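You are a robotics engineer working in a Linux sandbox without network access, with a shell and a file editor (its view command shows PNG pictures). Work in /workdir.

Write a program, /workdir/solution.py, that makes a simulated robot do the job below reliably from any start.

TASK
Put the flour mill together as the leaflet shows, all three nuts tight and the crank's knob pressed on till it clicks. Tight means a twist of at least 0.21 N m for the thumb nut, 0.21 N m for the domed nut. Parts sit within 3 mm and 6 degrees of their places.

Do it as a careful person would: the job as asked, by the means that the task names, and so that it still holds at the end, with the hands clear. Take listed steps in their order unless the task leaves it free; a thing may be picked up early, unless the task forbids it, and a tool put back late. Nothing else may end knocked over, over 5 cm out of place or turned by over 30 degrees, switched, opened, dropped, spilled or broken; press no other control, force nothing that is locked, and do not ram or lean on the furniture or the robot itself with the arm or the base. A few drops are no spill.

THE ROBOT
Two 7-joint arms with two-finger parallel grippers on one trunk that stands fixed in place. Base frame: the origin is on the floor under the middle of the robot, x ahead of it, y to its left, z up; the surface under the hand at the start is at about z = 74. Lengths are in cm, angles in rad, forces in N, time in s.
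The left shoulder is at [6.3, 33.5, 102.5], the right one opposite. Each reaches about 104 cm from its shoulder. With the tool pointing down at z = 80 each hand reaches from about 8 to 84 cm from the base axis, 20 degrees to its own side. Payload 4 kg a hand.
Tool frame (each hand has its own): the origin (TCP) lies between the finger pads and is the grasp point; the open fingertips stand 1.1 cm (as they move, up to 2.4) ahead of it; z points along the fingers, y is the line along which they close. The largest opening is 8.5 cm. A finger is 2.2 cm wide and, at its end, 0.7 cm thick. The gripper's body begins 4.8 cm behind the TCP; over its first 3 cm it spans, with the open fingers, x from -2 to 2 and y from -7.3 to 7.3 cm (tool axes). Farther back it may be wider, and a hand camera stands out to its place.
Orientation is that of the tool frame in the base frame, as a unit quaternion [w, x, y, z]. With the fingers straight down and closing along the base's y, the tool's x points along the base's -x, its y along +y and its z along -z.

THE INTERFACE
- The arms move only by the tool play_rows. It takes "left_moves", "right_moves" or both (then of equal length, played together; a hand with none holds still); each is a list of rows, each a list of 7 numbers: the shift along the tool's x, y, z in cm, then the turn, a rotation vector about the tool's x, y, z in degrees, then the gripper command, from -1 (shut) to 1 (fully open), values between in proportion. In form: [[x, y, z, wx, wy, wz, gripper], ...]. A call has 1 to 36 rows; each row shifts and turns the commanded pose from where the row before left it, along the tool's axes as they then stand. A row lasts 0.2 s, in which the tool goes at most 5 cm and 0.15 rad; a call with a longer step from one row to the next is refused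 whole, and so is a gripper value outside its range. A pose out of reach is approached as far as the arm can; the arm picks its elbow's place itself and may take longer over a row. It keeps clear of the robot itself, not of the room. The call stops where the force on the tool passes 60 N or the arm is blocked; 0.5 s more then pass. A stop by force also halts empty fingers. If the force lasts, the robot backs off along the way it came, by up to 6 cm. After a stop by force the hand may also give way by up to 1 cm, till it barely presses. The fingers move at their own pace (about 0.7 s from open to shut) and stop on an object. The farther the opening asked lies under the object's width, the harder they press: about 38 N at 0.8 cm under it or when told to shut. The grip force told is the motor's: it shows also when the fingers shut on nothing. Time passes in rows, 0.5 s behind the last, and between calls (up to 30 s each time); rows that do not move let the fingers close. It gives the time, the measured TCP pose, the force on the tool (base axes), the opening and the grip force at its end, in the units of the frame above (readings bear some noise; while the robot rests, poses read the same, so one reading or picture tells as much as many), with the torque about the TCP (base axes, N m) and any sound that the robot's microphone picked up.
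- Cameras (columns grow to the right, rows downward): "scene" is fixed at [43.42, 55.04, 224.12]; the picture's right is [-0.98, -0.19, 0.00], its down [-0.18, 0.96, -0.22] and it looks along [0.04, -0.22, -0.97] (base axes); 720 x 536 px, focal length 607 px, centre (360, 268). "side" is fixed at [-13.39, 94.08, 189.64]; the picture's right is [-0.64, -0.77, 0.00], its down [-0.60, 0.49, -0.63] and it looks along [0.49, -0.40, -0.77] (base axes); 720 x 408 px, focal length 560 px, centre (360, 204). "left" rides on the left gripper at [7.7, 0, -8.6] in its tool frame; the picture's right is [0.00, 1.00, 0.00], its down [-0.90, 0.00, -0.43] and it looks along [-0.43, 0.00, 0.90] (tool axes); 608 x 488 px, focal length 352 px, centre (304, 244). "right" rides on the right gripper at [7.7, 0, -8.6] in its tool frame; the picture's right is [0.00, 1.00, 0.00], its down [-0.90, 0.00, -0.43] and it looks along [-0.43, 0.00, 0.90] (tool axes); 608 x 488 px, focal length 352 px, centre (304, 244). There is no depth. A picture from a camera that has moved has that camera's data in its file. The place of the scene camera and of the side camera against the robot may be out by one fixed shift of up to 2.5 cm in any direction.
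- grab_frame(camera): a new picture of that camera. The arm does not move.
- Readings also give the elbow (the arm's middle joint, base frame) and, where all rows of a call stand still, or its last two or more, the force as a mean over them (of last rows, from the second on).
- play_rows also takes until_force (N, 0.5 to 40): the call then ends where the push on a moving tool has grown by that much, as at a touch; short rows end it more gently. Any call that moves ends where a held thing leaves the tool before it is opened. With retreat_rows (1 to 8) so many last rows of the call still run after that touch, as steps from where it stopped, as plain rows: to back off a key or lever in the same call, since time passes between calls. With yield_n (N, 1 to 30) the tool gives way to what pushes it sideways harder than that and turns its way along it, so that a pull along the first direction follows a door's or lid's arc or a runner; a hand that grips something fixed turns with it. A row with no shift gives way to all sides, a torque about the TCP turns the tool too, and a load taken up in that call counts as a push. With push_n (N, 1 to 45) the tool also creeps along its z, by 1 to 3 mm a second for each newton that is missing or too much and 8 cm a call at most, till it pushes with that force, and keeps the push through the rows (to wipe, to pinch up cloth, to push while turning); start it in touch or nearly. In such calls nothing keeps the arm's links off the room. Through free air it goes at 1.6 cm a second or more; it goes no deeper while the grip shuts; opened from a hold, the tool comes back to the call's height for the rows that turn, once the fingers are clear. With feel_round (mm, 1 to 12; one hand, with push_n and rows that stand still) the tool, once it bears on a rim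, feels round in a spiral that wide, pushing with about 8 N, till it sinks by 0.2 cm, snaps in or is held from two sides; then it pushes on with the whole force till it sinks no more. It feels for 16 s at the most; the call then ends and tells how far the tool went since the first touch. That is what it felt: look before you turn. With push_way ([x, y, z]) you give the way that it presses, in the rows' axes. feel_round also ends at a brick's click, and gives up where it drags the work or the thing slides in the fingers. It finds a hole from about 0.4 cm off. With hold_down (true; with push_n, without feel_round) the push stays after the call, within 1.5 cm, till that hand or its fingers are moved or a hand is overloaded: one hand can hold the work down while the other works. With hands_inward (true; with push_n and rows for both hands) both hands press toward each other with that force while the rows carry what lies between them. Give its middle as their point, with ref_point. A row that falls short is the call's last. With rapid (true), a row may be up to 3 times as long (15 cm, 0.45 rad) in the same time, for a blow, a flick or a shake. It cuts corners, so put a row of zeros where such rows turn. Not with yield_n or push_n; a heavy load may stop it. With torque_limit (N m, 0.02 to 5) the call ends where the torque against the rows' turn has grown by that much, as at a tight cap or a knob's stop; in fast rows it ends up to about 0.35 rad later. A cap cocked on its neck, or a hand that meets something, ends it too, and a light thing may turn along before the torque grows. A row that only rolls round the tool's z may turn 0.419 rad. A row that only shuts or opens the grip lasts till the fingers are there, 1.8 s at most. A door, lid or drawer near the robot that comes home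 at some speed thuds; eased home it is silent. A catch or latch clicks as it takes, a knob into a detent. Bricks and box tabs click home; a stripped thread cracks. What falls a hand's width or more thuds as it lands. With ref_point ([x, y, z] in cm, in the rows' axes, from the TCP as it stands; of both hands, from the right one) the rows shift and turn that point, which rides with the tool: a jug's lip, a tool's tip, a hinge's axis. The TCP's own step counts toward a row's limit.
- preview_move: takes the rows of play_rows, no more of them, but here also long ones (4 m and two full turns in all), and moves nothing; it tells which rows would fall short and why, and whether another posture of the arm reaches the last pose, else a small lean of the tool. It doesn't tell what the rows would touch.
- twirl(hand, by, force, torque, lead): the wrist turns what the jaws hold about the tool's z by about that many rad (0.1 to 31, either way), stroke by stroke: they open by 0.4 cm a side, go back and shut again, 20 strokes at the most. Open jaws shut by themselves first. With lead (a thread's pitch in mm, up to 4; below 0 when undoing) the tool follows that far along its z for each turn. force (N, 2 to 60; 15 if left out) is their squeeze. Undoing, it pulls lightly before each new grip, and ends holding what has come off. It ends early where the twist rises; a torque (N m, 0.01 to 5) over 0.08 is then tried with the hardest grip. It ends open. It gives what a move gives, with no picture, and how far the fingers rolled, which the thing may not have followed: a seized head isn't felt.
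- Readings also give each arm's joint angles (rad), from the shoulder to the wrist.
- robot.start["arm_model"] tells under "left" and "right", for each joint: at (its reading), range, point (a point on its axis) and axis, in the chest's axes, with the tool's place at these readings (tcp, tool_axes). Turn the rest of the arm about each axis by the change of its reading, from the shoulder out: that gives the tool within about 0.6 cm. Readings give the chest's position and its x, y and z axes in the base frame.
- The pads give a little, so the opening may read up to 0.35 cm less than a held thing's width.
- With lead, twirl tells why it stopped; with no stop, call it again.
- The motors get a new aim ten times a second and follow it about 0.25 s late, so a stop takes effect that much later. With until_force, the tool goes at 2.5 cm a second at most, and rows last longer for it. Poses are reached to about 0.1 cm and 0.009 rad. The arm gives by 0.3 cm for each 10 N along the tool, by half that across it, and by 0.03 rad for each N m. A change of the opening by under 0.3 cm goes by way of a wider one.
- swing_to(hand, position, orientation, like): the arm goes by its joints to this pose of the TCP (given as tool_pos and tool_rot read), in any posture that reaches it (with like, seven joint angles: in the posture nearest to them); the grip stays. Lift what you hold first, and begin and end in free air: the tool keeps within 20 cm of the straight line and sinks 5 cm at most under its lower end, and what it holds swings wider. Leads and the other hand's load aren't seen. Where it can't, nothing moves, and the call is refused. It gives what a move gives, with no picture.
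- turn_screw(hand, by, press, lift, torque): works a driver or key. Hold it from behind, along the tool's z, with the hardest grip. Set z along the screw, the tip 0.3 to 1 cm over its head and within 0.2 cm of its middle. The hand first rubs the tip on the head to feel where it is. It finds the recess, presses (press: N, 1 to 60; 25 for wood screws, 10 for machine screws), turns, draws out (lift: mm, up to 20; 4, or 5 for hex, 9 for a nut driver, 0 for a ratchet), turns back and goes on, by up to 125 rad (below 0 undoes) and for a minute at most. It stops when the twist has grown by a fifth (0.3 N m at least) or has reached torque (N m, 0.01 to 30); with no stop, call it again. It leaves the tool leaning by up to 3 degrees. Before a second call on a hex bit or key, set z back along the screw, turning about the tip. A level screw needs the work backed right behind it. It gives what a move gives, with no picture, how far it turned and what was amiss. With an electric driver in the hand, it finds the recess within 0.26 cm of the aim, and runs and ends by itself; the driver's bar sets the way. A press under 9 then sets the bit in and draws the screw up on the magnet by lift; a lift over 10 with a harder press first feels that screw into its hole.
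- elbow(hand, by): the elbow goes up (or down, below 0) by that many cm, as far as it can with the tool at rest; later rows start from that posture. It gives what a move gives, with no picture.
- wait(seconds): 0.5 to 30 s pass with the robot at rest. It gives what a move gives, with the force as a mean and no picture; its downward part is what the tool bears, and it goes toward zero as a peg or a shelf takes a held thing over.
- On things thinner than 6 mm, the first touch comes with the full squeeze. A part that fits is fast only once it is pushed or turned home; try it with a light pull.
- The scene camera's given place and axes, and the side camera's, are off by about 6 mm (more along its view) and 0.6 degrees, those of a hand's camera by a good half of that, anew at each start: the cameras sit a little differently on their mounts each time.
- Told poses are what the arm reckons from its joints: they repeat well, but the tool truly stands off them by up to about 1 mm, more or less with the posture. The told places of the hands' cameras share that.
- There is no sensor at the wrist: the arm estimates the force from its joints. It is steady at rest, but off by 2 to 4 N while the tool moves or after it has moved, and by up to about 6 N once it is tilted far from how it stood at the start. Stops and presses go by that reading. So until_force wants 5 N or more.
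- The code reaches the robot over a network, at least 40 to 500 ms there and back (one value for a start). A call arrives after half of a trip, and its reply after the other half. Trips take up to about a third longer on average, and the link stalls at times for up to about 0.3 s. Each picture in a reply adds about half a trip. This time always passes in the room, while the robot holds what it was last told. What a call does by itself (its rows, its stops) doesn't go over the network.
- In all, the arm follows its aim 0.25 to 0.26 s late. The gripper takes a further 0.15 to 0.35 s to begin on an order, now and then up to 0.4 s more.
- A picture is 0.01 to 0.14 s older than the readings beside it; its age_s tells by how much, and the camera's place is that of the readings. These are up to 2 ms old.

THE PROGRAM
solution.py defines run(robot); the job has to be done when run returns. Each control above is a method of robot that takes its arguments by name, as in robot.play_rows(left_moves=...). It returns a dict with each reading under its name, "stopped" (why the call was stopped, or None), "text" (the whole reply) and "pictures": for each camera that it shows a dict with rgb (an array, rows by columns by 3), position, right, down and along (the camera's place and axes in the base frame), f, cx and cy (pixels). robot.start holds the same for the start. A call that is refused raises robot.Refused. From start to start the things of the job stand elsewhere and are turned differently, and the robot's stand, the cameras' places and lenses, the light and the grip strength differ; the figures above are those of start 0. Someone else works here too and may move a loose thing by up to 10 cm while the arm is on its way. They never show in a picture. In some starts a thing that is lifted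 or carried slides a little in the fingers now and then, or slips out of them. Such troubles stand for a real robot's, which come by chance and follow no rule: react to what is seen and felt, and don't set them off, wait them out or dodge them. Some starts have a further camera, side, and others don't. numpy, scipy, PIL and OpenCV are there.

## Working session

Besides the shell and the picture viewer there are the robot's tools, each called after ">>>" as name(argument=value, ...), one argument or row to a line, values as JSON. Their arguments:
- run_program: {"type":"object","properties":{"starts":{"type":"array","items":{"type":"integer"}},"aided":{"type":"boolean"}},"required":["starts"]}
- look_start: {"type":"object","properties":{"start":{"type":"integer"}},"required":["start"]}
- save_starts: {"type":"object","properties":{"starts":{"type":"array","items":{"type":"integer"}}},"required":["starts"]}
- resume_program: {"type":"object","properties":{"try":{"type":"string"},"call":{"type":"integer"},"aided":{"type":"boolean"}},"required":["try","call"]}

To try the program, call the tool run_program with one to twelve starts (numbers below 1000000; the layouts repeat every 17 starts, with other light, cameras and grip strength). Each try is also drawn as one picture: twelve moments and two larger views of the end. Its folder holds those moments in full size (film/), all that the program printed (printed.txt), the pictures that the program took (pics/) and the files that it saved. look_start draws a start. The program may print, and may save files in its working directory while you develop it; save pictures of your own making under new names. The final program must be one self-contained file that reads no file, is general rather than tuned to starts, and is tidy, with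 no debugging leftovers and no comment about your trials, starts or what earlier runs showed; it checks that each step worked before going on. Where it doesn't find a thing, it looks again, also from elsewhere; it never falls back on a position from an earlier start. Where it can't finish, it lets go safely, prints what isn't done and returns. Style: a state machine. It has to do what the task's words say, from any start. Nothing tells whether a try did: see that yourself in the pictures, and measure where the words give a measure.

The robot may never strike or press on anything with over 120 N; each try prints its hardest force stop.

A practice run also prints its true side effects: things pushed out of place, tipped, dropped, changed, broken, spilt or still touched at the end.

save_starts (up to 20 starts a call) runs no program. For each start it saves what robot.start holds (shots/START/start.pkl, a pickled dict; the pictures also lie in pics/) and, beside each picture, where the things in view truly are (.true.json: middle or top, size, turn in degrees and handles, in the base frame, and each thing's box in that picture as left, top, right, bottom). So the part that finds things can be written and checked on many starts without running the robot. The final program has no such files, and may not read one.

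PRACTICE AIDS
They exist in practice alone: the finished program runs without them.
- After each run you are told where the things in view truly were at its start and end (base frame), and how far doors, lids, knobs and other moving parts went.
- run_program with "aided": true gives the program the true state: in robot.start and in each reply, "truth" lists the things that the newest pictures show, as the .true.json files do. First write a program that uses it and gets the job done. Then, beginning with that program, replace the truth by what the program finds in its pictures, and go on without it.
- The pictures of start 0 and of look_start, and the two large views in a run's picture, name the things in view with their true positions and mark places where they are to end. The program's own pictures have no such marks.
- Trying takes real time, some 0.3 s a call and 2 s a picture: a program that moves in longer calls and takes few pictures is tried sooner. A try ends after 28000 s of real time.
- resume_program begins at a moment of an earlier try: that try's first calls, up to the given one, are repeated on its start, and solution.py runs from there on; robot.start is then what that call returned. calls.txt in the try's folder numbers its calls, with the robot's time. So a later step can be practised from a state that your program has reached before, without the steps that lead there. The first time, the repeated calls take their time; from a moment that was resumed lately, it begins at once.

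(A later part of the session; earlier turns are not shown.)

>>> run_program(
  starts=[1,3,4,5,7,8,9,10,11,13,14,15],
  aided=true,
)

```text
start 1: the program ran to its end; ended at 124 s after 59 calls; force stops 0; side effects: none; picture: runs/006_start1/film.png
truly, at the start (base frame, cm): flour drawer middle [53.6, 49.7, 76.9], turned -90.0 degrees; flour drawer middle [53.6, 58.9, 76.9], turned -90.0 degrees; bronze bearing middle [55.7, -15.7, 75.2], turned 177.0 degrees; spindle middle [56.0, 15.3, 84.8], turned -90.0 degrees; lower millstone middle [54.4, 77.6, 75.7], turned 62.0 degrees; feed worm middle [47.0, 77.9, 75.5], turned 125.0 degrees; upper millstone middle [47.5, 69.0, 76.0], turned -90.0 degrees; stone case middle [37.5, 74.1, 77.9], turned -14.0 degrees; hopper middle [39.5, 50.5, 78.7], turned -90.0 degrees; black pillar middle [56.0, 8.0, 81.1], turned -90.0 degrees; black pillar middle [56.0, 1.2, 81.1], turned -90.0 degrees; bridge bar middle [36.7, 4.5, 76.5], turned -90.0 degrees; white bush middle [51.4, -10.2, 76.7], turned -52.0 degrees; crank middle [62.4, 36.8, 75.8], turned 89.0 degrees; thumb nut middle [46.0, 18.9, 75.9], turned -161.0 degrees; thumb nut middle [60.2, -2.5, 75.9], turned 75.0 degrees
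truly, at the end (base frame, cm): flour drawer middle [53.6, 49.7, 76.9], turned -90.0 degrees; flour drawer middle [53.6, 58.9, 76.9], turned -90.0 degrees; bronze bearing middle [55.7, -15.7, 75.2], turned 177.0 degrees; spindle middle [56.0, 15.3, 84.8], turned -90.0 degrees; lower millstone middle [54.4, 77.6, 75.7], turned 62.0 degrees; feed worm middle [47.0, 77.9, 75.5], turned 125.0 degrees; upper millstone middle [47.5, 69.0, 76.0], turned -90.0 degrees; stone case middle [37.5, 74.1, 77.9], turned -14.0 degrees; hopper middle [39.5, 50.5, 78.7], turned -90.0 degrees; black pillar middle [56.0, 8.0, 81.1], turned -90.0 degrees; black pillar middle [56.0, 1.2, 81.1], turned -90.0 degrees; bridge bar middle [36.7, 4.5, 76.5], turned -90.0 degrees; white bush middle [51.4, -10.2, 76.7], turned -52.0 degrees; crank middle [62.4, 36.8, 75.8], turned 89.0 degrees; thumb nut middle [46.0, 18.9, 75.9], turned -161.0 degrees; thumb nut middle [60.2, -2.5, 75.9], turned 75.0 degrees
cal1 unreachable

start 3: the program ran to its end; ended at 120 s after 59 calls; force stops 0; side effects: none; picture: runs/006_start3/film.png
truly, at the start (base frame, cm): flour drawer middle [53.6, 44.7, 76.9], turned -90.0 degrees; flour drawer middle [53.6, 53.9, 76.9], turned -90.0 degrees; bronze bearing middle [61.7, -9.8, 75.2], turned 98.0 degrees; spindle middle [56.0, 10.3, 84.8], turned -90.0 degrees; lower millstone middle [55.6, 68.3, 76.1], turned -113.0 degrees; feed worm middle [33.7, 33.2, 76.7], turned -147.0 degrees; upper millstone middle [45.0, 74.1, 74.8], turned 159.0 degrees; stone case middle [39.5, 56.5, 77.9], turned -90.0 degrees; hopper middle [39.5, 45.5, 78.7], turned -90.0 degrees; black pillar middle [56.0, 3.0, 81.1], turned -90.0 degrees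; black pillar middle [56.0, -3.8, 81.1], turned -90.0 degrees; bridge bar middle [36.7, -0.5, 76.5], turned -90.0 degrees; white bush middle [51.4, 7.8, 76.7], turned 2.0 degrees; crank middle [63.0, 9.6, 76.4], turned -75.0 degrees; thumb nut middle [42.9, -12.5, 75.9], turned -114.0 degrees; thumb nut middle [32.4, 25.0, 75.9], turned 125.0 degrees
truly, at the end (base frame, cm): flour drawer middle [53.6, 44.7, 76.9], turned -90.0 degrees; flour drawer middle [53.6, 53.9, 76.9], turned -90.0 degrees; bronze bearing middle [61.7, -9.8, 75.2], turned 98.0 degrees; spindle middle [56.0, 10.3, 84.8], turned -90.0 degrees; lower millstone middle [55.6, 68.3, 76.1], turned -113.0 degrees; feed worm middle [33.7, 33.2, 76.7], turned -147.0 degrees; upper millstone middle [45.0, 74.1, 74.8], turned 159.0 degrees; stone case middle [39.5, 56.5, 77.9], turned -90.0 degrees; hopper middle [39.5, 45.5, 78.7], turned -90.0 degrees; black pillar middle [56.0, 3.0, 81.1], turned -90.0 degrees; black pillar middle [56.0, -3.8, 81.1], turned -90.0 degrees; bridge bar middle [36.7, -0.5, 76.5], turned -90.0 degrees; white bush middle [51.4, 7.8, 76.7], turned 2.0 degrees; crank middle [63.0, 9.6, 76.4], turned -75.0 degrees; thumb nut middle [42.9, -12.5, 75.9], turned -114.0 degrees; thumb nut middle [32.4, 25.0, 75.9], turned 125.0 degrees
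cal1 unreachable

start 4: the program ran to its end; ended at 113 s after 59 calls; force stops 0; side effects: none; picture: runs/006_start4/film.png
truly, at the start (base frame, cm): flour drawer middle [58.6, 39.7, 76.9], turned -90.0 degrees; flour drawer middle [58.6, 48.9, 76.9], turned -90.0 degrees; bronze bearing middle [55.2, -26.0, 75.2], turned 36.0 degrees; spindle middle [61.0, 5.3, 84.8], turned -90.0 degrees; lower millstone middle [61.0, 68.9, 74.9], turned -142.0 degrees; feed worm middle [37.2, 63.0, 76.7], turned -23.0 degrees; upper millstone middle [49.6, 67.2, 75.7], turned 79.0 degrees; stone case middle [44.5, 51.5, 77.9], turned -90.0 degrees; hopper middle [44.5, 40.5, 78.7], turned -90.0 degrees; black pillar middle [61.0, -2.0, 81.1], turned -90.0 degrees; black pillar middle [61.0, -8.8, 81.1], turned -90.0 degrees; bridge bar middle [41.7, -5.5, 76.5], turned -90.0 degrees; white bush middle [49.5, -11.7, 76.7], turned -109.0 degrees; crank middle [69.6, -5.1, 76.4], turned -133.0 degrees; thumb nut middle [38.5, 11.1, 75.9], turned 110.0 degrees; thumb nut middle [65.5, -19.0, 75.9], turned -32.0 degrees
truly, at the end (base frame, cm): flour drawer middle [58.6, 39.7, 76.9], turned -90.0 degrees; flour drawer middle [58.6, 48.9, 76.9], turned -90.0 degrees; bronze bearing middle [55.2, -26.0, 75.2], turned 36.0 degrees; spindle middle [61.0, 5.3, 84.8], turned -90.0 degrees; lower millstone middle [61.0, 68.9, 74.9], turned -142.0 degrees; feed worm middle [37.2, 63.0, 76.7], turned -23.0 degrees; upper millstone middle [49.6, 67.2, 75.7], turned 79.0 degrees; stone case middle [44.5, 51.5, 77.9], turned -90.0 degrees; hopper middle [44.5, 40.5, 78.7], turned -90.0 degrees; black pillar middle [61.0, -2.0, 81.1], turned -90.0 degrees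; black pillar middle [61.0, -8.8, 81.1], turned -90.0 degrees; bridge bar middle [41.7, -5.5, 76.5], turned -90.0 degrees; white bush middle [49.5, -11.7, 76.7], turned -109.0 degrees; crank middle [69.6, -5.1, 76.4], turned -133.0 degrees; thumb nut middle [38.5, 11.1, 75.9], turned 110.0 degrees; thumb nut middle [65.5, -19.0, 75.9], turned -32.0 degrees
cal1 unreachable

start 5: the program ran to its end; ended at 128 s after 55 calls; force stops 0; side effects: none; picture: runs/006_start5/film.png
truly, at the start (base frame, cm): flour drawer middle [63.6, 39.7, 76.9], turned -90.0 degrees; flour drawer middle [63.6, 48.9, 76.9], turned -90.0 degrees; bronze bearing middle [75.3, -16.8, 75.2], turned 52.0 degrees; spindle middle [66.0, 5.3, 84.8], turned -90.0 degrees; lower millstone middle [49.7, 68.0, 75.6], turned 15.0 degrees; feed worm middle [66.0, 69.0, 75.5], turned -145.0 degrees; upper millstone middle [57.8, 63.8, 76.0], turned 36.0 degrees; stone case middle [49.5, 51.5, 77.9], turned -90.0 degrees; hopper middle [49.5, 40.5, 78.7], turned -90.0 degrees; black pillar middle [66.0, -2.0, 81.1], turned -90.0 degrees; black pillar middle [66.0, -8.8, 81.1], turned -90.0 degrees; bridge bar middle [46.7, -5.5, 76.5], turned -90.0 degrees; white bush middle [59.3, -13.0, 76.7], turned -113.0 degrees; crank middle [53.2, 0.6, 77.8], turned -90.0 degrees; thumb nut middle [75.8, 17.3, 74.7], turned 110.0 degrees; thumb nut middle [43.1, 21.4, 75.9], turned 167.0 degrees
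truly, at the end (base frame, cm): flour drawer middle [63.6, 39.7, 76.9], turned -90.0 degrees; flour drawer middle [63.6, 48.9, 76.9], turned -90.0 degrees; bronze bearing middle [75.3, -16.8, 75.2], turned 52.0 degrees; spindle middle [66.0, 5.3, 84.8], turned -90.0 degrees; lower millstone middle [49.7, 68.0, 75.6], turned 15.0 degrees; feed worm middle [66.0, 69.0, 75.5], turned -145.0 degrees; upper millstone middle [57.8, 63.8, 76.0], turned 36.0 degrees; stone case middle [49.5, 51.5, 77.9], turned -90.0 degrees; hopper middle [49.5, 40.5, 78.7], turned -90.0 degrees; black pillar middle [66.0, -2.0, 81.1], turned -90.0 degrees; black pillar middle [66.0, -8.8, 81.1], turned -90.0 degrees; bridge bar middle [46.7, -5.5, 76.5], turned -90.0 degrees; white bush middle [59.3, -13.0, 76.7], turned -113.0 degrees; crank middle [53.2, 0.6, 77.8], turned -90.0 degrees; thumb nut middle [75.8, 17.3, 74.7], turned 110.0 degrees; thumb nut middle [43.1, 21.4, 75.9], turned 167.0 degrees
cal1 unreachable
sur0 unreachable

start 7: the program ran to its end; ended at 113 s after 59 calls; force stops 0; side effects: none; picture: runs/006_start7/film.png
truly, at the start (base frame, cm): flour drawer middle [58.6, 39.7, 76.9], turned -90.0 degrees; flour drawer middle [58.6, 48.9, 76.9], turned -90.0 degrees; bronze bearing middle [52.3, -8.8, 76.4], turned 135.0 degrees; spindle middle [61.0, 5.3, 84.8], turned -90.0 degrees; lower millstone middle [57.4, 68.7, 75.5], turned -148.0 degrees; feed worm middle [38.6, 54.2, 76.7], turned -58.0 degrees; upper millstone middle [41.3, 68.3, 75.5], turned 40.0 degrees; stone case middle [44.5, 51.5, 77.9], turned -90.0 degrees; hopper middle [44.5, 40.5, 78.7], turned -90.0 degrees; black pillar middle [61.0, -2.0, 81.1], turned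 -90.0 degrees; black pillar middle [61.0, -8.8, 81.1], turned -90.0 degrees; bridge bar middle [41.7, -5.5, 76.5], turned -90.0 degrees; white bush middle [68.3, -4.5, 75.3], turned 90.0 degrees; crank middle [70.5, 3.1, 75.8], turned -43.0 degrees; thumb nut middle [55.2, -24.0, 74.7], turned -129.0 degrees; thumb nut middle [50.7, 0.9, 75.9], turned 149.0 degrees
truly, at the end (base frame, cm): flour drawer middle [58.6, 39.7, 76.9], turned -90.0 degrees; flour drawer middle [58.6, 48.9, 76.9], turned -90.0 degrees; bronze bearing middle [52.3, -8.8, 76.4], turned 135.0 degrees; spindle middle [61.0, 5.3, 84.8], turned -90.0 degrees; lower millstone middle [57.4, 68.7, 75.5], turned -148.0 degrees; feed worm middle [38.6, 54.2, 76.7], turned -58.0 degrees; upper millstone middle [41.3, 68.3, 75.5], turned 40.0 degrees; stone case middle [44.5, 51.5, 77.9], turned -90.0 degrees; hopper middle [44.5, 40.5, 78.7], turned -90.0 degrees; black pillar middle [61.0, -2.0, 81.1], turned -90.0 degrees; black pillar middle [61.0, -8.8, 81.1], turned -90.0 degrees; bridge bar middle [41.7, -5.5, 76.5], turned -90.0 degrees; white bush middle [68.3, -4.5, 75.3], turned 90.0 degrees; crank middle [70.5, 3.1, 75.8], turned -43.0 degrees; thumb nut middle [55.2, -24.0, 74.7], turned -129.0 degrees; thumb nut middle [50.7, 0.9, 75.9], turned 149.0 degrees
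cal1 unreachable

start 8: the program ran to its end; ended at 129 s after 57 calls; force stops 0; side effects: none; picture: runs/006_start8/film.png
truly, at the start (base frame, cm): flour drawer middle [48.6, 49.7, 76.9], turned -90.0 degrees; flour drawer middle [48.6, 58.9, 76.9], turned -90.0 degrees; bronze bearing middle [42.9, -14.6, 75.2], turned -176.0 degrees; spindle middle [51.0, 15.3, 84.8], turned -90.0 degrees; lower millstone middle [51.1, 78.2, 75.6], turned 164.0 degrees; feed worm middle [53.0, 67.4, 76.7], turned 5.0 degrees; upper millstone middle [42.5, 69.0, 76.0], turned -90.0 degrees; stone case middle [34.5, 61.5, 77.9], turned -90.0 degrees; hopper middle [40.2, 79.4, 77.7], turned 122.0 degrees; black pillar middle [51.0, 8.0, 81.1], turned -90.0 degrees; black pillar middle [51.0, 1.2, 81.1], turned -90.0 degrees; bridge bar middle [31.7, 4.5, 76.5], turned -90.0 degrees; white bush middle [54.2, -15.8, 75.3], turned -168.0 degrees; crank middle [41.1, 11.8, 77.0], turned 24.0 degrees; thumb nut middle [46.5, -8.7, 75.9], turned 117.0 degrees; thumb nut middle [59.4, 32.1, 74.7], turned -148.0 degrees
truly, at the end (base frame, cm): flour drawer middle [48.6, 49.7, 76.9], turned -90.0 degrees; flour drawer middle [48.6, 58.9, 76.9], turned -90.0 degrees; bronze bearing middle [42.9, -14.6, 75.2], turned -176.0 degrees; spindle middle [51.0, 15.3, 84.8], turned -90.0 degrees; lower millstone middle [51.1, 78.2, 75.6], turned 164.0 degrees; feed worm middle [53.0, 67.4, 76.7], turned 5.0 degrees; upper millstone middle [42.5, 69.0, 76.0], turned -90.0 degrees; stone case middle [34.5, 61.5, 77.9], turned -90.0 degrees; hopper middle [40.2, 79.4, 77.7], turned 122.0 degrees; black pillar middle [51.0, 8.0, 81.1], turned -90.0 degrees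; black pillar middle [51.0, 1.2, 81.1], turned -90.0 degrees; bridge bar middle [31.7, 4.5, 76.5], turned -90.0 degrees; white bush middle [54.2, -15.8, 75.3], turned -168.0 degrees; crank middle [41.1, 11.8, 77.0], turned 24.0 degrees; thumb nut middle [46.5, -8.7, 75.9], turned 117.0 degrees; thumb nut middle [59.4, 32.1, 74.7], turned -148.0 degrees
cal1 unreachable

start 9: the program ran to its end; ended at 141 s after 57 calls; force stops 0; side effects: none; picture: runs/006_start9/film.png
truly, at the start (base frame, cm): flour drawer middle [68.6, 39.7, 76.9], turned -90.0 degrees; flour drawer middle [68.6, 48.9, 76.9], turned -90.0 degrees; bronze bearing middle [57.9, -8.8, 76.4], turned -6.0 degrees; spindle middle [71.0, 5.3, 84.8], turned -90.0 degrees; lower millstone middle [71.0, 59.0, 76.1], turned -90.0 degrees; feed worm middle [61.1, 68.5, 75.5], turned 102.0 degrees; upper millstone middle [50.0, 68.9, 75.4], turned 32.0 degrees; stone case middle [54.5, 51.5, 77.9], turned -90.0 degrees; hopper middle [54.5, 40.5, 78.7], turned -90.0 degrees; black pillar middle [71.0, -2.0, 81.1], turned -90.0 degrees; black pillar middle [71.0, -8.8, 81.1], turned -90.0 degrees; bridge bar middle [51.7, -5.5, 76.5], turned -90.0 degrees; white bush middle [51.5, 12.7, 76.7], turned -155.0 degrees; crank middle [75.5, 0.9, 77.0], turned 92.0 degrees; thumb nut middle [59.2, 8.3, 75.9], turned 79.0 degrees; thumb nut middle [79.5, 21.5, 74.7], turned -174.0 degrees
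truly, at the end (base frame, cm): flour drawer middle [68.6, 39.7, 76.9], turned -90.0 degrees; flour drawer middle [68.6, 48.9, 76.9], turned -90.0 degrees; bronze bearing middle [57.9, -8.8, 76.4], turned -6.0 degrees; spindle middle [71.0, 5.3, 84.8], turned -90.0 degrees; lower millstone middle [71.0, 59.0, 76.1], turned -90.0 degrees; feed worm middle [61.1, 68.5, 75.5], turned 102.0 degrees; upper millstone middle [50.0, 68.9, 75.4], turned 32.0 degrees; stone case middle [54.5, 51.5, 77.9], turned -90.0 degrees; hopper middle [54.5, 40.5, 78.7], turned -90.0 degrees; black pillar middle [71.0, -2.0, 81.1], turned -90.0 degrees; black pillar middle [71.0, -8.8, 81.1], turned -90.0 degrees; bridge bar middle [51.7, -5.5, 76.5], turned -90.0 degrees; white bush middle [51.5, 12.7, 76.7], turned -155.0 degrees; crank middle [75.5, 0.9, 77.0], turned 92.0 degrees; thumb nut middle [59.2, 8.3, 75.9], turned 79.0 degrees; thumb nut middle [79.5, 21.5, 74.7], turned -174.0 degrees
cal1 unreachable
sur0 unreachable

start 10: the program ran to its end; ended at 136 s after 57 calls; force stops 0; side effects: none; picture: runs/006_start10/film.png
truly, at the start (base frame, cm): flour drawer middle [48.6, 49.7, 76.9], turned -90.0 degrees; flour drawer middle [48.6, 58.9, 76.9], turned -90.0 degrees; bronze bearing middle [46.0, 11.8, 76.4], turned -26.0 degrees; spindle middle [51.0, 15.3, 84.8], turned -90.0 degrees; lower millstone middle [49.7, 74.1, 76.1], turned -122.0 degrees; feed worm middle [35.4, 73.8, 76.7], turned 115.0 degrees; upper millstone middle [42.1, 79.1, 74.8], turned -100.0 degrees; stone case middle [34.5, 61.5, 77.9], turned -90.0 degrees; hopper middle [34.5, 50.5, 78.7], turned -90.0 degrees; black pillar middle [51.0, 8.0, 81.1], turned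 -90.0 degrees; black pillar middle [51.0, 1.2, 81.1], turned -90.0 degrees; bridge bar middle [31.7, 4.5, 76.5], turned -90.0 degrees; white bush middle [38.7, -9.2, 76.7], turned -33.0 degrees; crank middle [27.5, 35.6, 77.0], turned 81.0 degrees; thumb nut middle [57.3, 10.0, 75.3], turned 97.0 degrees; thumb nut middle [49.9, -13.4, 74.7], turned -102.0 degrees
truly, at the end (base frame, cm): flour drawer middle [48.6, 49.7, 76.9], turned -90.0 degrees; flour drawer middle [48.6, 58.9, 76.9], turned -90.0 degrees; bronze bearing middle [46.0, 11.8, 76.4], turned -26.0 degrees; spindle middle [51.0, 15.3, 84.8], turned -90.0 degrees; lower millstone middle [49.7, 74.1, 76.1], turned -122.0 degrees; feed worm middle [35.4, 73.8, 76.7], turned 115.0 degrees; upper millstone middle [42.1, 79.1, 74.8], turned -100.0 degrees; stone case middle [34.5, 61.5, 77.9], turned -90.0 degrees; hopper middle [34.5, 50.5, 78.7], turned -90.0 degrees; black pillar middle [51.0, 8.0, 81.1], turned -90.0 degrees; black pillar middle [51.0, 1.2, 81.1], turned -90.0 degrees; bridge bar middle [31.7, 4.5, 76.5], turned -90.0 degrees; white bush middle [38.7, -9.2, 76.7], turned -33.0 degrees; crank middle [27.5, 35.6, 77.0], turned 81.0 degrees; thumb nut middle [57.3, 10.0, 75.3], turned 97.0 degrees; thumb nut middle [49.9, -13.4, 74.7], turned -102.0 degrees
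cal1 unreachable

start 11: the program ran to its end; ended at 131 s after 59 calls; force stops 0; side effects: none; picture: runs/006_start11/film.png
truly, at the start (base frame, cm): flour drawer middle [65.6, 36.1, 75.7], turned -3.0 degrees; flour drawer middle [53.6, 58.9, 76.9], turned -90.0 degrees; bronze bearing middle [38.8, -9.9, 76.4], turned -112.0 degrees; spindle middle [56.0, 15.3, 84.8], turned -90.0 degrees; lower millstone middle [50.9, 78.9, 74.9], turned 132.0 degrees; feed worm middle [34.8, 60.8, 76.7], turned -5.0 degrees; upper millstone middle [47.5, 69.0, 76.0], turned -90.0 degrees; stone case middle [38.9, 78.2, 77.5], turned -162.0 degrees; hopper middle [39.5, 50.5, 78.7], turned -90.0 degrees; black pillar middle [56.0, 8.0, 81.1], turned -90.0 degrees; black pillar middle [56.0, 1.2, 81.1], turned -90.0 degrees; bridge bar middle [36.7, 4.5, 76.5], turned -90.0 degrees; white bush middle [54.8, -9.0, 76.7], turned 54.0 degrees; crank middle [43.2, 10.6, 77.8], turned -90.0 degrees; thumb nut middle [65.4, -8.4, 74.7], turned 137.0 degrees; thumb nut middle [57.9, -14.9, 74.7], turned 115.0 degrees
truly, at the end (base frame, cm): flour drawer middle [65.6, 36.1, 75.7], turned -3.0 degrees; flour drawer middle [53.6, 58.9, 76.9], turned -90.0 degrees; bronze bearing middle [38.8, -9.9, 76.4], turned -112.0 degrees; spindle middle [56.0, 15.3, 84.8], turned -90.0 degrees; lower millstone middle [50.9, 78.9, 74.9], turned 132.0 degrees; feed worm middle [34.8, 60.8, 76.7], turned -5.0 degrees; upper millstone middle [47.5, 69.0, 76.0], turned -90.0 degrees; stone case middle [38.9, 78.2, 77.5], turned -162.0 degrees; hopper middle [39.5, 50.5, 78.7], turned -90.0 degrees; black pillar middle [56.0, 8.0, 81.1], turned -90.0 degrees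; black pillar middle [56.0, 1.2, 81.1], turned -90.0 degrees; bridge bar middle [36.7, 4.5, 76.5], turned -90.0 degrees; white bush middle [54.8, -9.0, 76.7], turned 54.0 degrees; crank middle [43.2, 10.6, 77.8], turned -90.0 degrees; thumb nut middle [65.4, -8.4, 74.7], turned 137.0 degrees; thumb nut middle [57.9, -14.9, 74.7], turned 115.0 degrees
cal1 unreachable

start 13: the program ran to its end; ended at 124 s after 58 calls; force stops 0; side effects: none; picture: runs/006_start13/film.png
truly, at the start (base frame, cm): flour drawer middle [53.6, 44.7, 76.9], turned -90.0 degrees; flour drawer middle [53.6, 53.9, 76.9], turned -90.0 degrees; bronze bearing middle [54.4, -20.1, 75.2], turned -11.0 degrees; spindle middle [56.0, 10.3, 84.8], turned -90.0 degrees; lower millstone middle [38.1, 69.4, 76.1], turned -75.0 degrees; feed worm middle [33.1, 54.0, 76.7], turned 46.0 degrees; upper millstone middle [45.6, 73.0, 75.5], turned 107.0 degrees; stone case middle [39.5, 56.5, 77.9], turned -90.0 degrees; hopper middle [39.5, 45.5, 78.7], turned -90.0 degrees; black pillar middle [56.0, 3.0, 81.1], turned -90.0 degrees; black pillar middle [56.0, -3.8, 81.1], turned -90.0 degrees; bridge bar middle [36.7, -0.5, 76.5], turned -90.0 degrees; white bush middle [44.3, 5.3, 76.7], turned -67.0 degrees; crank middle [64.0, 8.3, 75.1], turned 89.0 degrees; thumb nut middle [39.2, 13.4, 75.9], turned 38.0 degrees; thumb nut middle [65.1, 21.0, 74.7], turned -104.0 degrees
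truly, at the end (base frame, cm): flour drawer middle [53.6, 44.7, 76.9], turned -90.0 degrees; flour drawer middle [53.6, 53.9, 76.9], turned -90.0 degrees; bronze bearing middle [54.4, -20.1, 75.2], turned -11.0 degrees; spindle middle [56.0, 10.3, 84.8], turned -90.0 degrees; lower millstone middle [38.1, 69.4, 76.1], turned -75.0 degrees; feed worm middle [33.1, 54.0, 76.7], turned 46.0 degrees; upper millstone middle [45.6, 73.0, 75.5], turned 107.0 degrees; stone case middle [39.5, 56.5, 77.9], turned -90.0 degrees; hopper middle [39.5, 45.5, 78.7], turned -90.0 degrees; black pillar middle [56.0, 3.0, 81.1], turned -90.0 degrees; black pillar middle [56.0, -3.8, 81.1], turned -90.0 degrees; bridge bar middle [36.7, -0.5, 76.5], turned -90.0 degrees; white bush middle [44.3, 5.3, 76.7], turned -67.0 degrees; crank middle [64.0, 8.3, 75.1], turned 89.0 degrees; thumb nut middle [39.2, 13.4, 75.9], turned 38.0 degrees; thumb nut middle [65.1, 21.0, 74.7], turned -104.0 degrees
cal1 unreachable

start 14: the program ran to its end; ended at 129 s after 61 calls; force stops 0; side effects: none; picture: runs/006_start14/film.png
truly, at the start (base frame, cm): flour drawer middle [53.6, 39.7, 76.9], turned -90.0 degrees; flour drawer middle [41.6, 68.6, 76.5], turned -96.0 degrees; bronze bearing middle [64.5, 14.6, 75.2], turned 163.0 degrees; spindle middle [56.0, 5.3, 84.8], turned -90.0 degrees; lower millstone middle [56.5, 67.4, 75.8], turned 113.0 degrees; feed worm middle [33.8, 59.8, 76.7], turned 94.0 degrees; upper millstone middle [47.5, 59.0, 76.0], turned -90.0 degrees; stone case middle [39.5, 51.5, 77.9], turned -90.0 degrees; hopper middle [39.5, 40.5, 78.7], turned -90.0 degrees; black pillar middle [56.0, -2.0, 81.1], turned -90.0 degrees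; black pillar middle [56.0, -8.8, 81.1], turned -90.0 degrees; bridge bar middle [36.7, -5.5, 76.5], turned -90.0 degrees; white bush middle [63.7, -2.8, 75.5], turned 60.0 degrees; crank middle [43.2, 0.6, 77.8], turned -90.0 degrees; thumb nut middle [50.4, -6.5, 75.9], turned -1.0 degrees; thumb nut middle [51.1, -11.2, 75.9], turned 65.0 degrees
truly, at the end (base frame, cm): flour drawer middle [53.6, 39.7, 76.9], turned -90.0 degrees; flour drawer middle [41.6, 68.6, 76.5], turned -96.0 degrees; bronze bearing middle [64.5, 14.6, 75.2], turned 163.0 degrees; spindle middle [56.0, 5.3, 84.8], turned -90.0 degrees; lower millstone middle [56.5, 67.4, 75.8], turned 113.0 degrees; feed worm middle [33.8, 59.8, 76.7], turned 94.0 degrees; upper millstone middle [47.5, 59.0, 76.0], turned -90.0 degrees; stone case middle [39.5, 51.5, 77.9], turned -90.0 degrees; hopper middle [39.5, 40.5, 78.7], turned -90.0 degrees; black pillar middle [56.0, -2.0, 81.1], turned -90.0 degrees; black pillar middle [56.0, -8.8, 81.1], turned -90.0 degrees; bridge bar middle [36.7, -5.5, 76.5], turned -90.0 degrees; white bush middle [63.7, -2.8, 75.5], turned 60.0 degrees; crank middle [43.2, 0.6, 77.8], turned -90.0 degrees; thumb nut middle [50.4, -6.5, 75.9], turned -1.0 degrees; thumb nut middle [51.1, -11.2, 75.9], turned 65.0 degrees
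cal1 unreachable

start 15: the program ran to its end; ended at 130 s after 61 calls; force stops 0; side effects: none; picture: runs/006_start15/film.png
truly, at the start (base frame, cm): flour drawer middle [58.6, 39.7, 76.9], turned -90.0 degrees; flour drawer middle [58.6, 48.9, 76.9], turned -90.0 degrees; bronze bearing middle [68.9, -14.1, 75.2], turned 165.0 degrees; spindle middle [61.0, 5.3, 84.8], turned -90.0 degrees; lower millstone middle [54.9, 67.5, 75.8], turned 131.0 degrees; feed worm middle [38.6, 47.6, 76.7], turned 93.0 degrees; upper millstone middle [52.5, 59.0, 76.0], turned -90.0 degrees; stone case middle [43.4, 67.7, 77.7], turned 169.0 degrees; hopper middle [44.5, 40.5, 78.7], turned -90.0 degrees; black pillar middle [61.0, -2.0, 81.1], turned -90.0 degrees; black pillar middle [61.0, -8.8, 81.1], turned -90.0 degrees; bridge bar middle [41.7, -5.5, 76.5], turned -90.0 degrees; white bush middle [70.9, 4.8, 75.3], turned 91.0 degrees; crank middle [48.2, 0.6, 77.8], turned -90.0 degrees; thumb nut middle [54.2, -9.3, 75.9], turned -93.0 degrees; thumb nut middle [69.8, -4.1, 74.7], turned 21.0 degrees
truly, at the end (base frame, cm): flour drawer middle [58.6, 39.7, 76.9], turned -90.0 degrees; flour drawer middle [58.6, 48.9, 76.9], turned -90.0 degrees; bronze bearing middle [68.9, -14.1, 75.2], turned 165.0 degrees; spindle middle [61.0, 5.3, 84.8], turned -90.0 degrees; lower millstone middle [54.9, 67.5, 75.8], turned 131.0 degrees; feed worm middle [38.6, 47.6, 76.7], turned 93.0 degrees; upper millstone middle [52.5, 59.0, 76.0], turned -90.0 degrees; stone case middle [43.4, 67.7, 77.7], turned 169.0 degrees; hopper middle [44.5, 40.5, 78.7], turned -90.0 degrees; black pillar middle [61.0, -2.0, 81.1], turned -90.0 degrees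; black pillar middle [61.0, -8.8, 81.1], turned -90.0 degrees; bridge bar middle [41.7, -5.5, 76.5], turned -90.0 degrees; white bush middle [70.9, 4.8, 75.3], turned 91.0 degrees; crank middle [48.2, 0.6, 77.8], turned -90.0 degrees; thumb nut middle [54.2, -9.3, 75.9], turned -93.0 degrees; thumb nut middle [69.8, -4.1, 74.7], turned 21.0 degrees
cal1 unreachable
```

```bash
cd /workdir && ls && wc -l src/* tools/* exp/*
```

```text
exp
pics
runs
shots
solution.py
src
start0
tools
v
   16 src/00_head.py
  137 src/10_geometry.py
   83 src/20_chain.py
  118 src/30_shapes.py
   17 src/35_kit.py
  140 src/40_vision.py
  246 src/50_hand.py
   42 tools/ba.py
   14 tools/cal1.py
   70 tools/fing.py
   14 tools/geo.py
   15 tools/mont.py
   29 tools/off.py
   18 tools/truth_all.py
   39 exp/base.py
   10 exp/dbg.py
    9 exp/e1.py
   48 exp/e2.py
   29 exp/e3.py
   27 exp/e4.py
 1121 total
```

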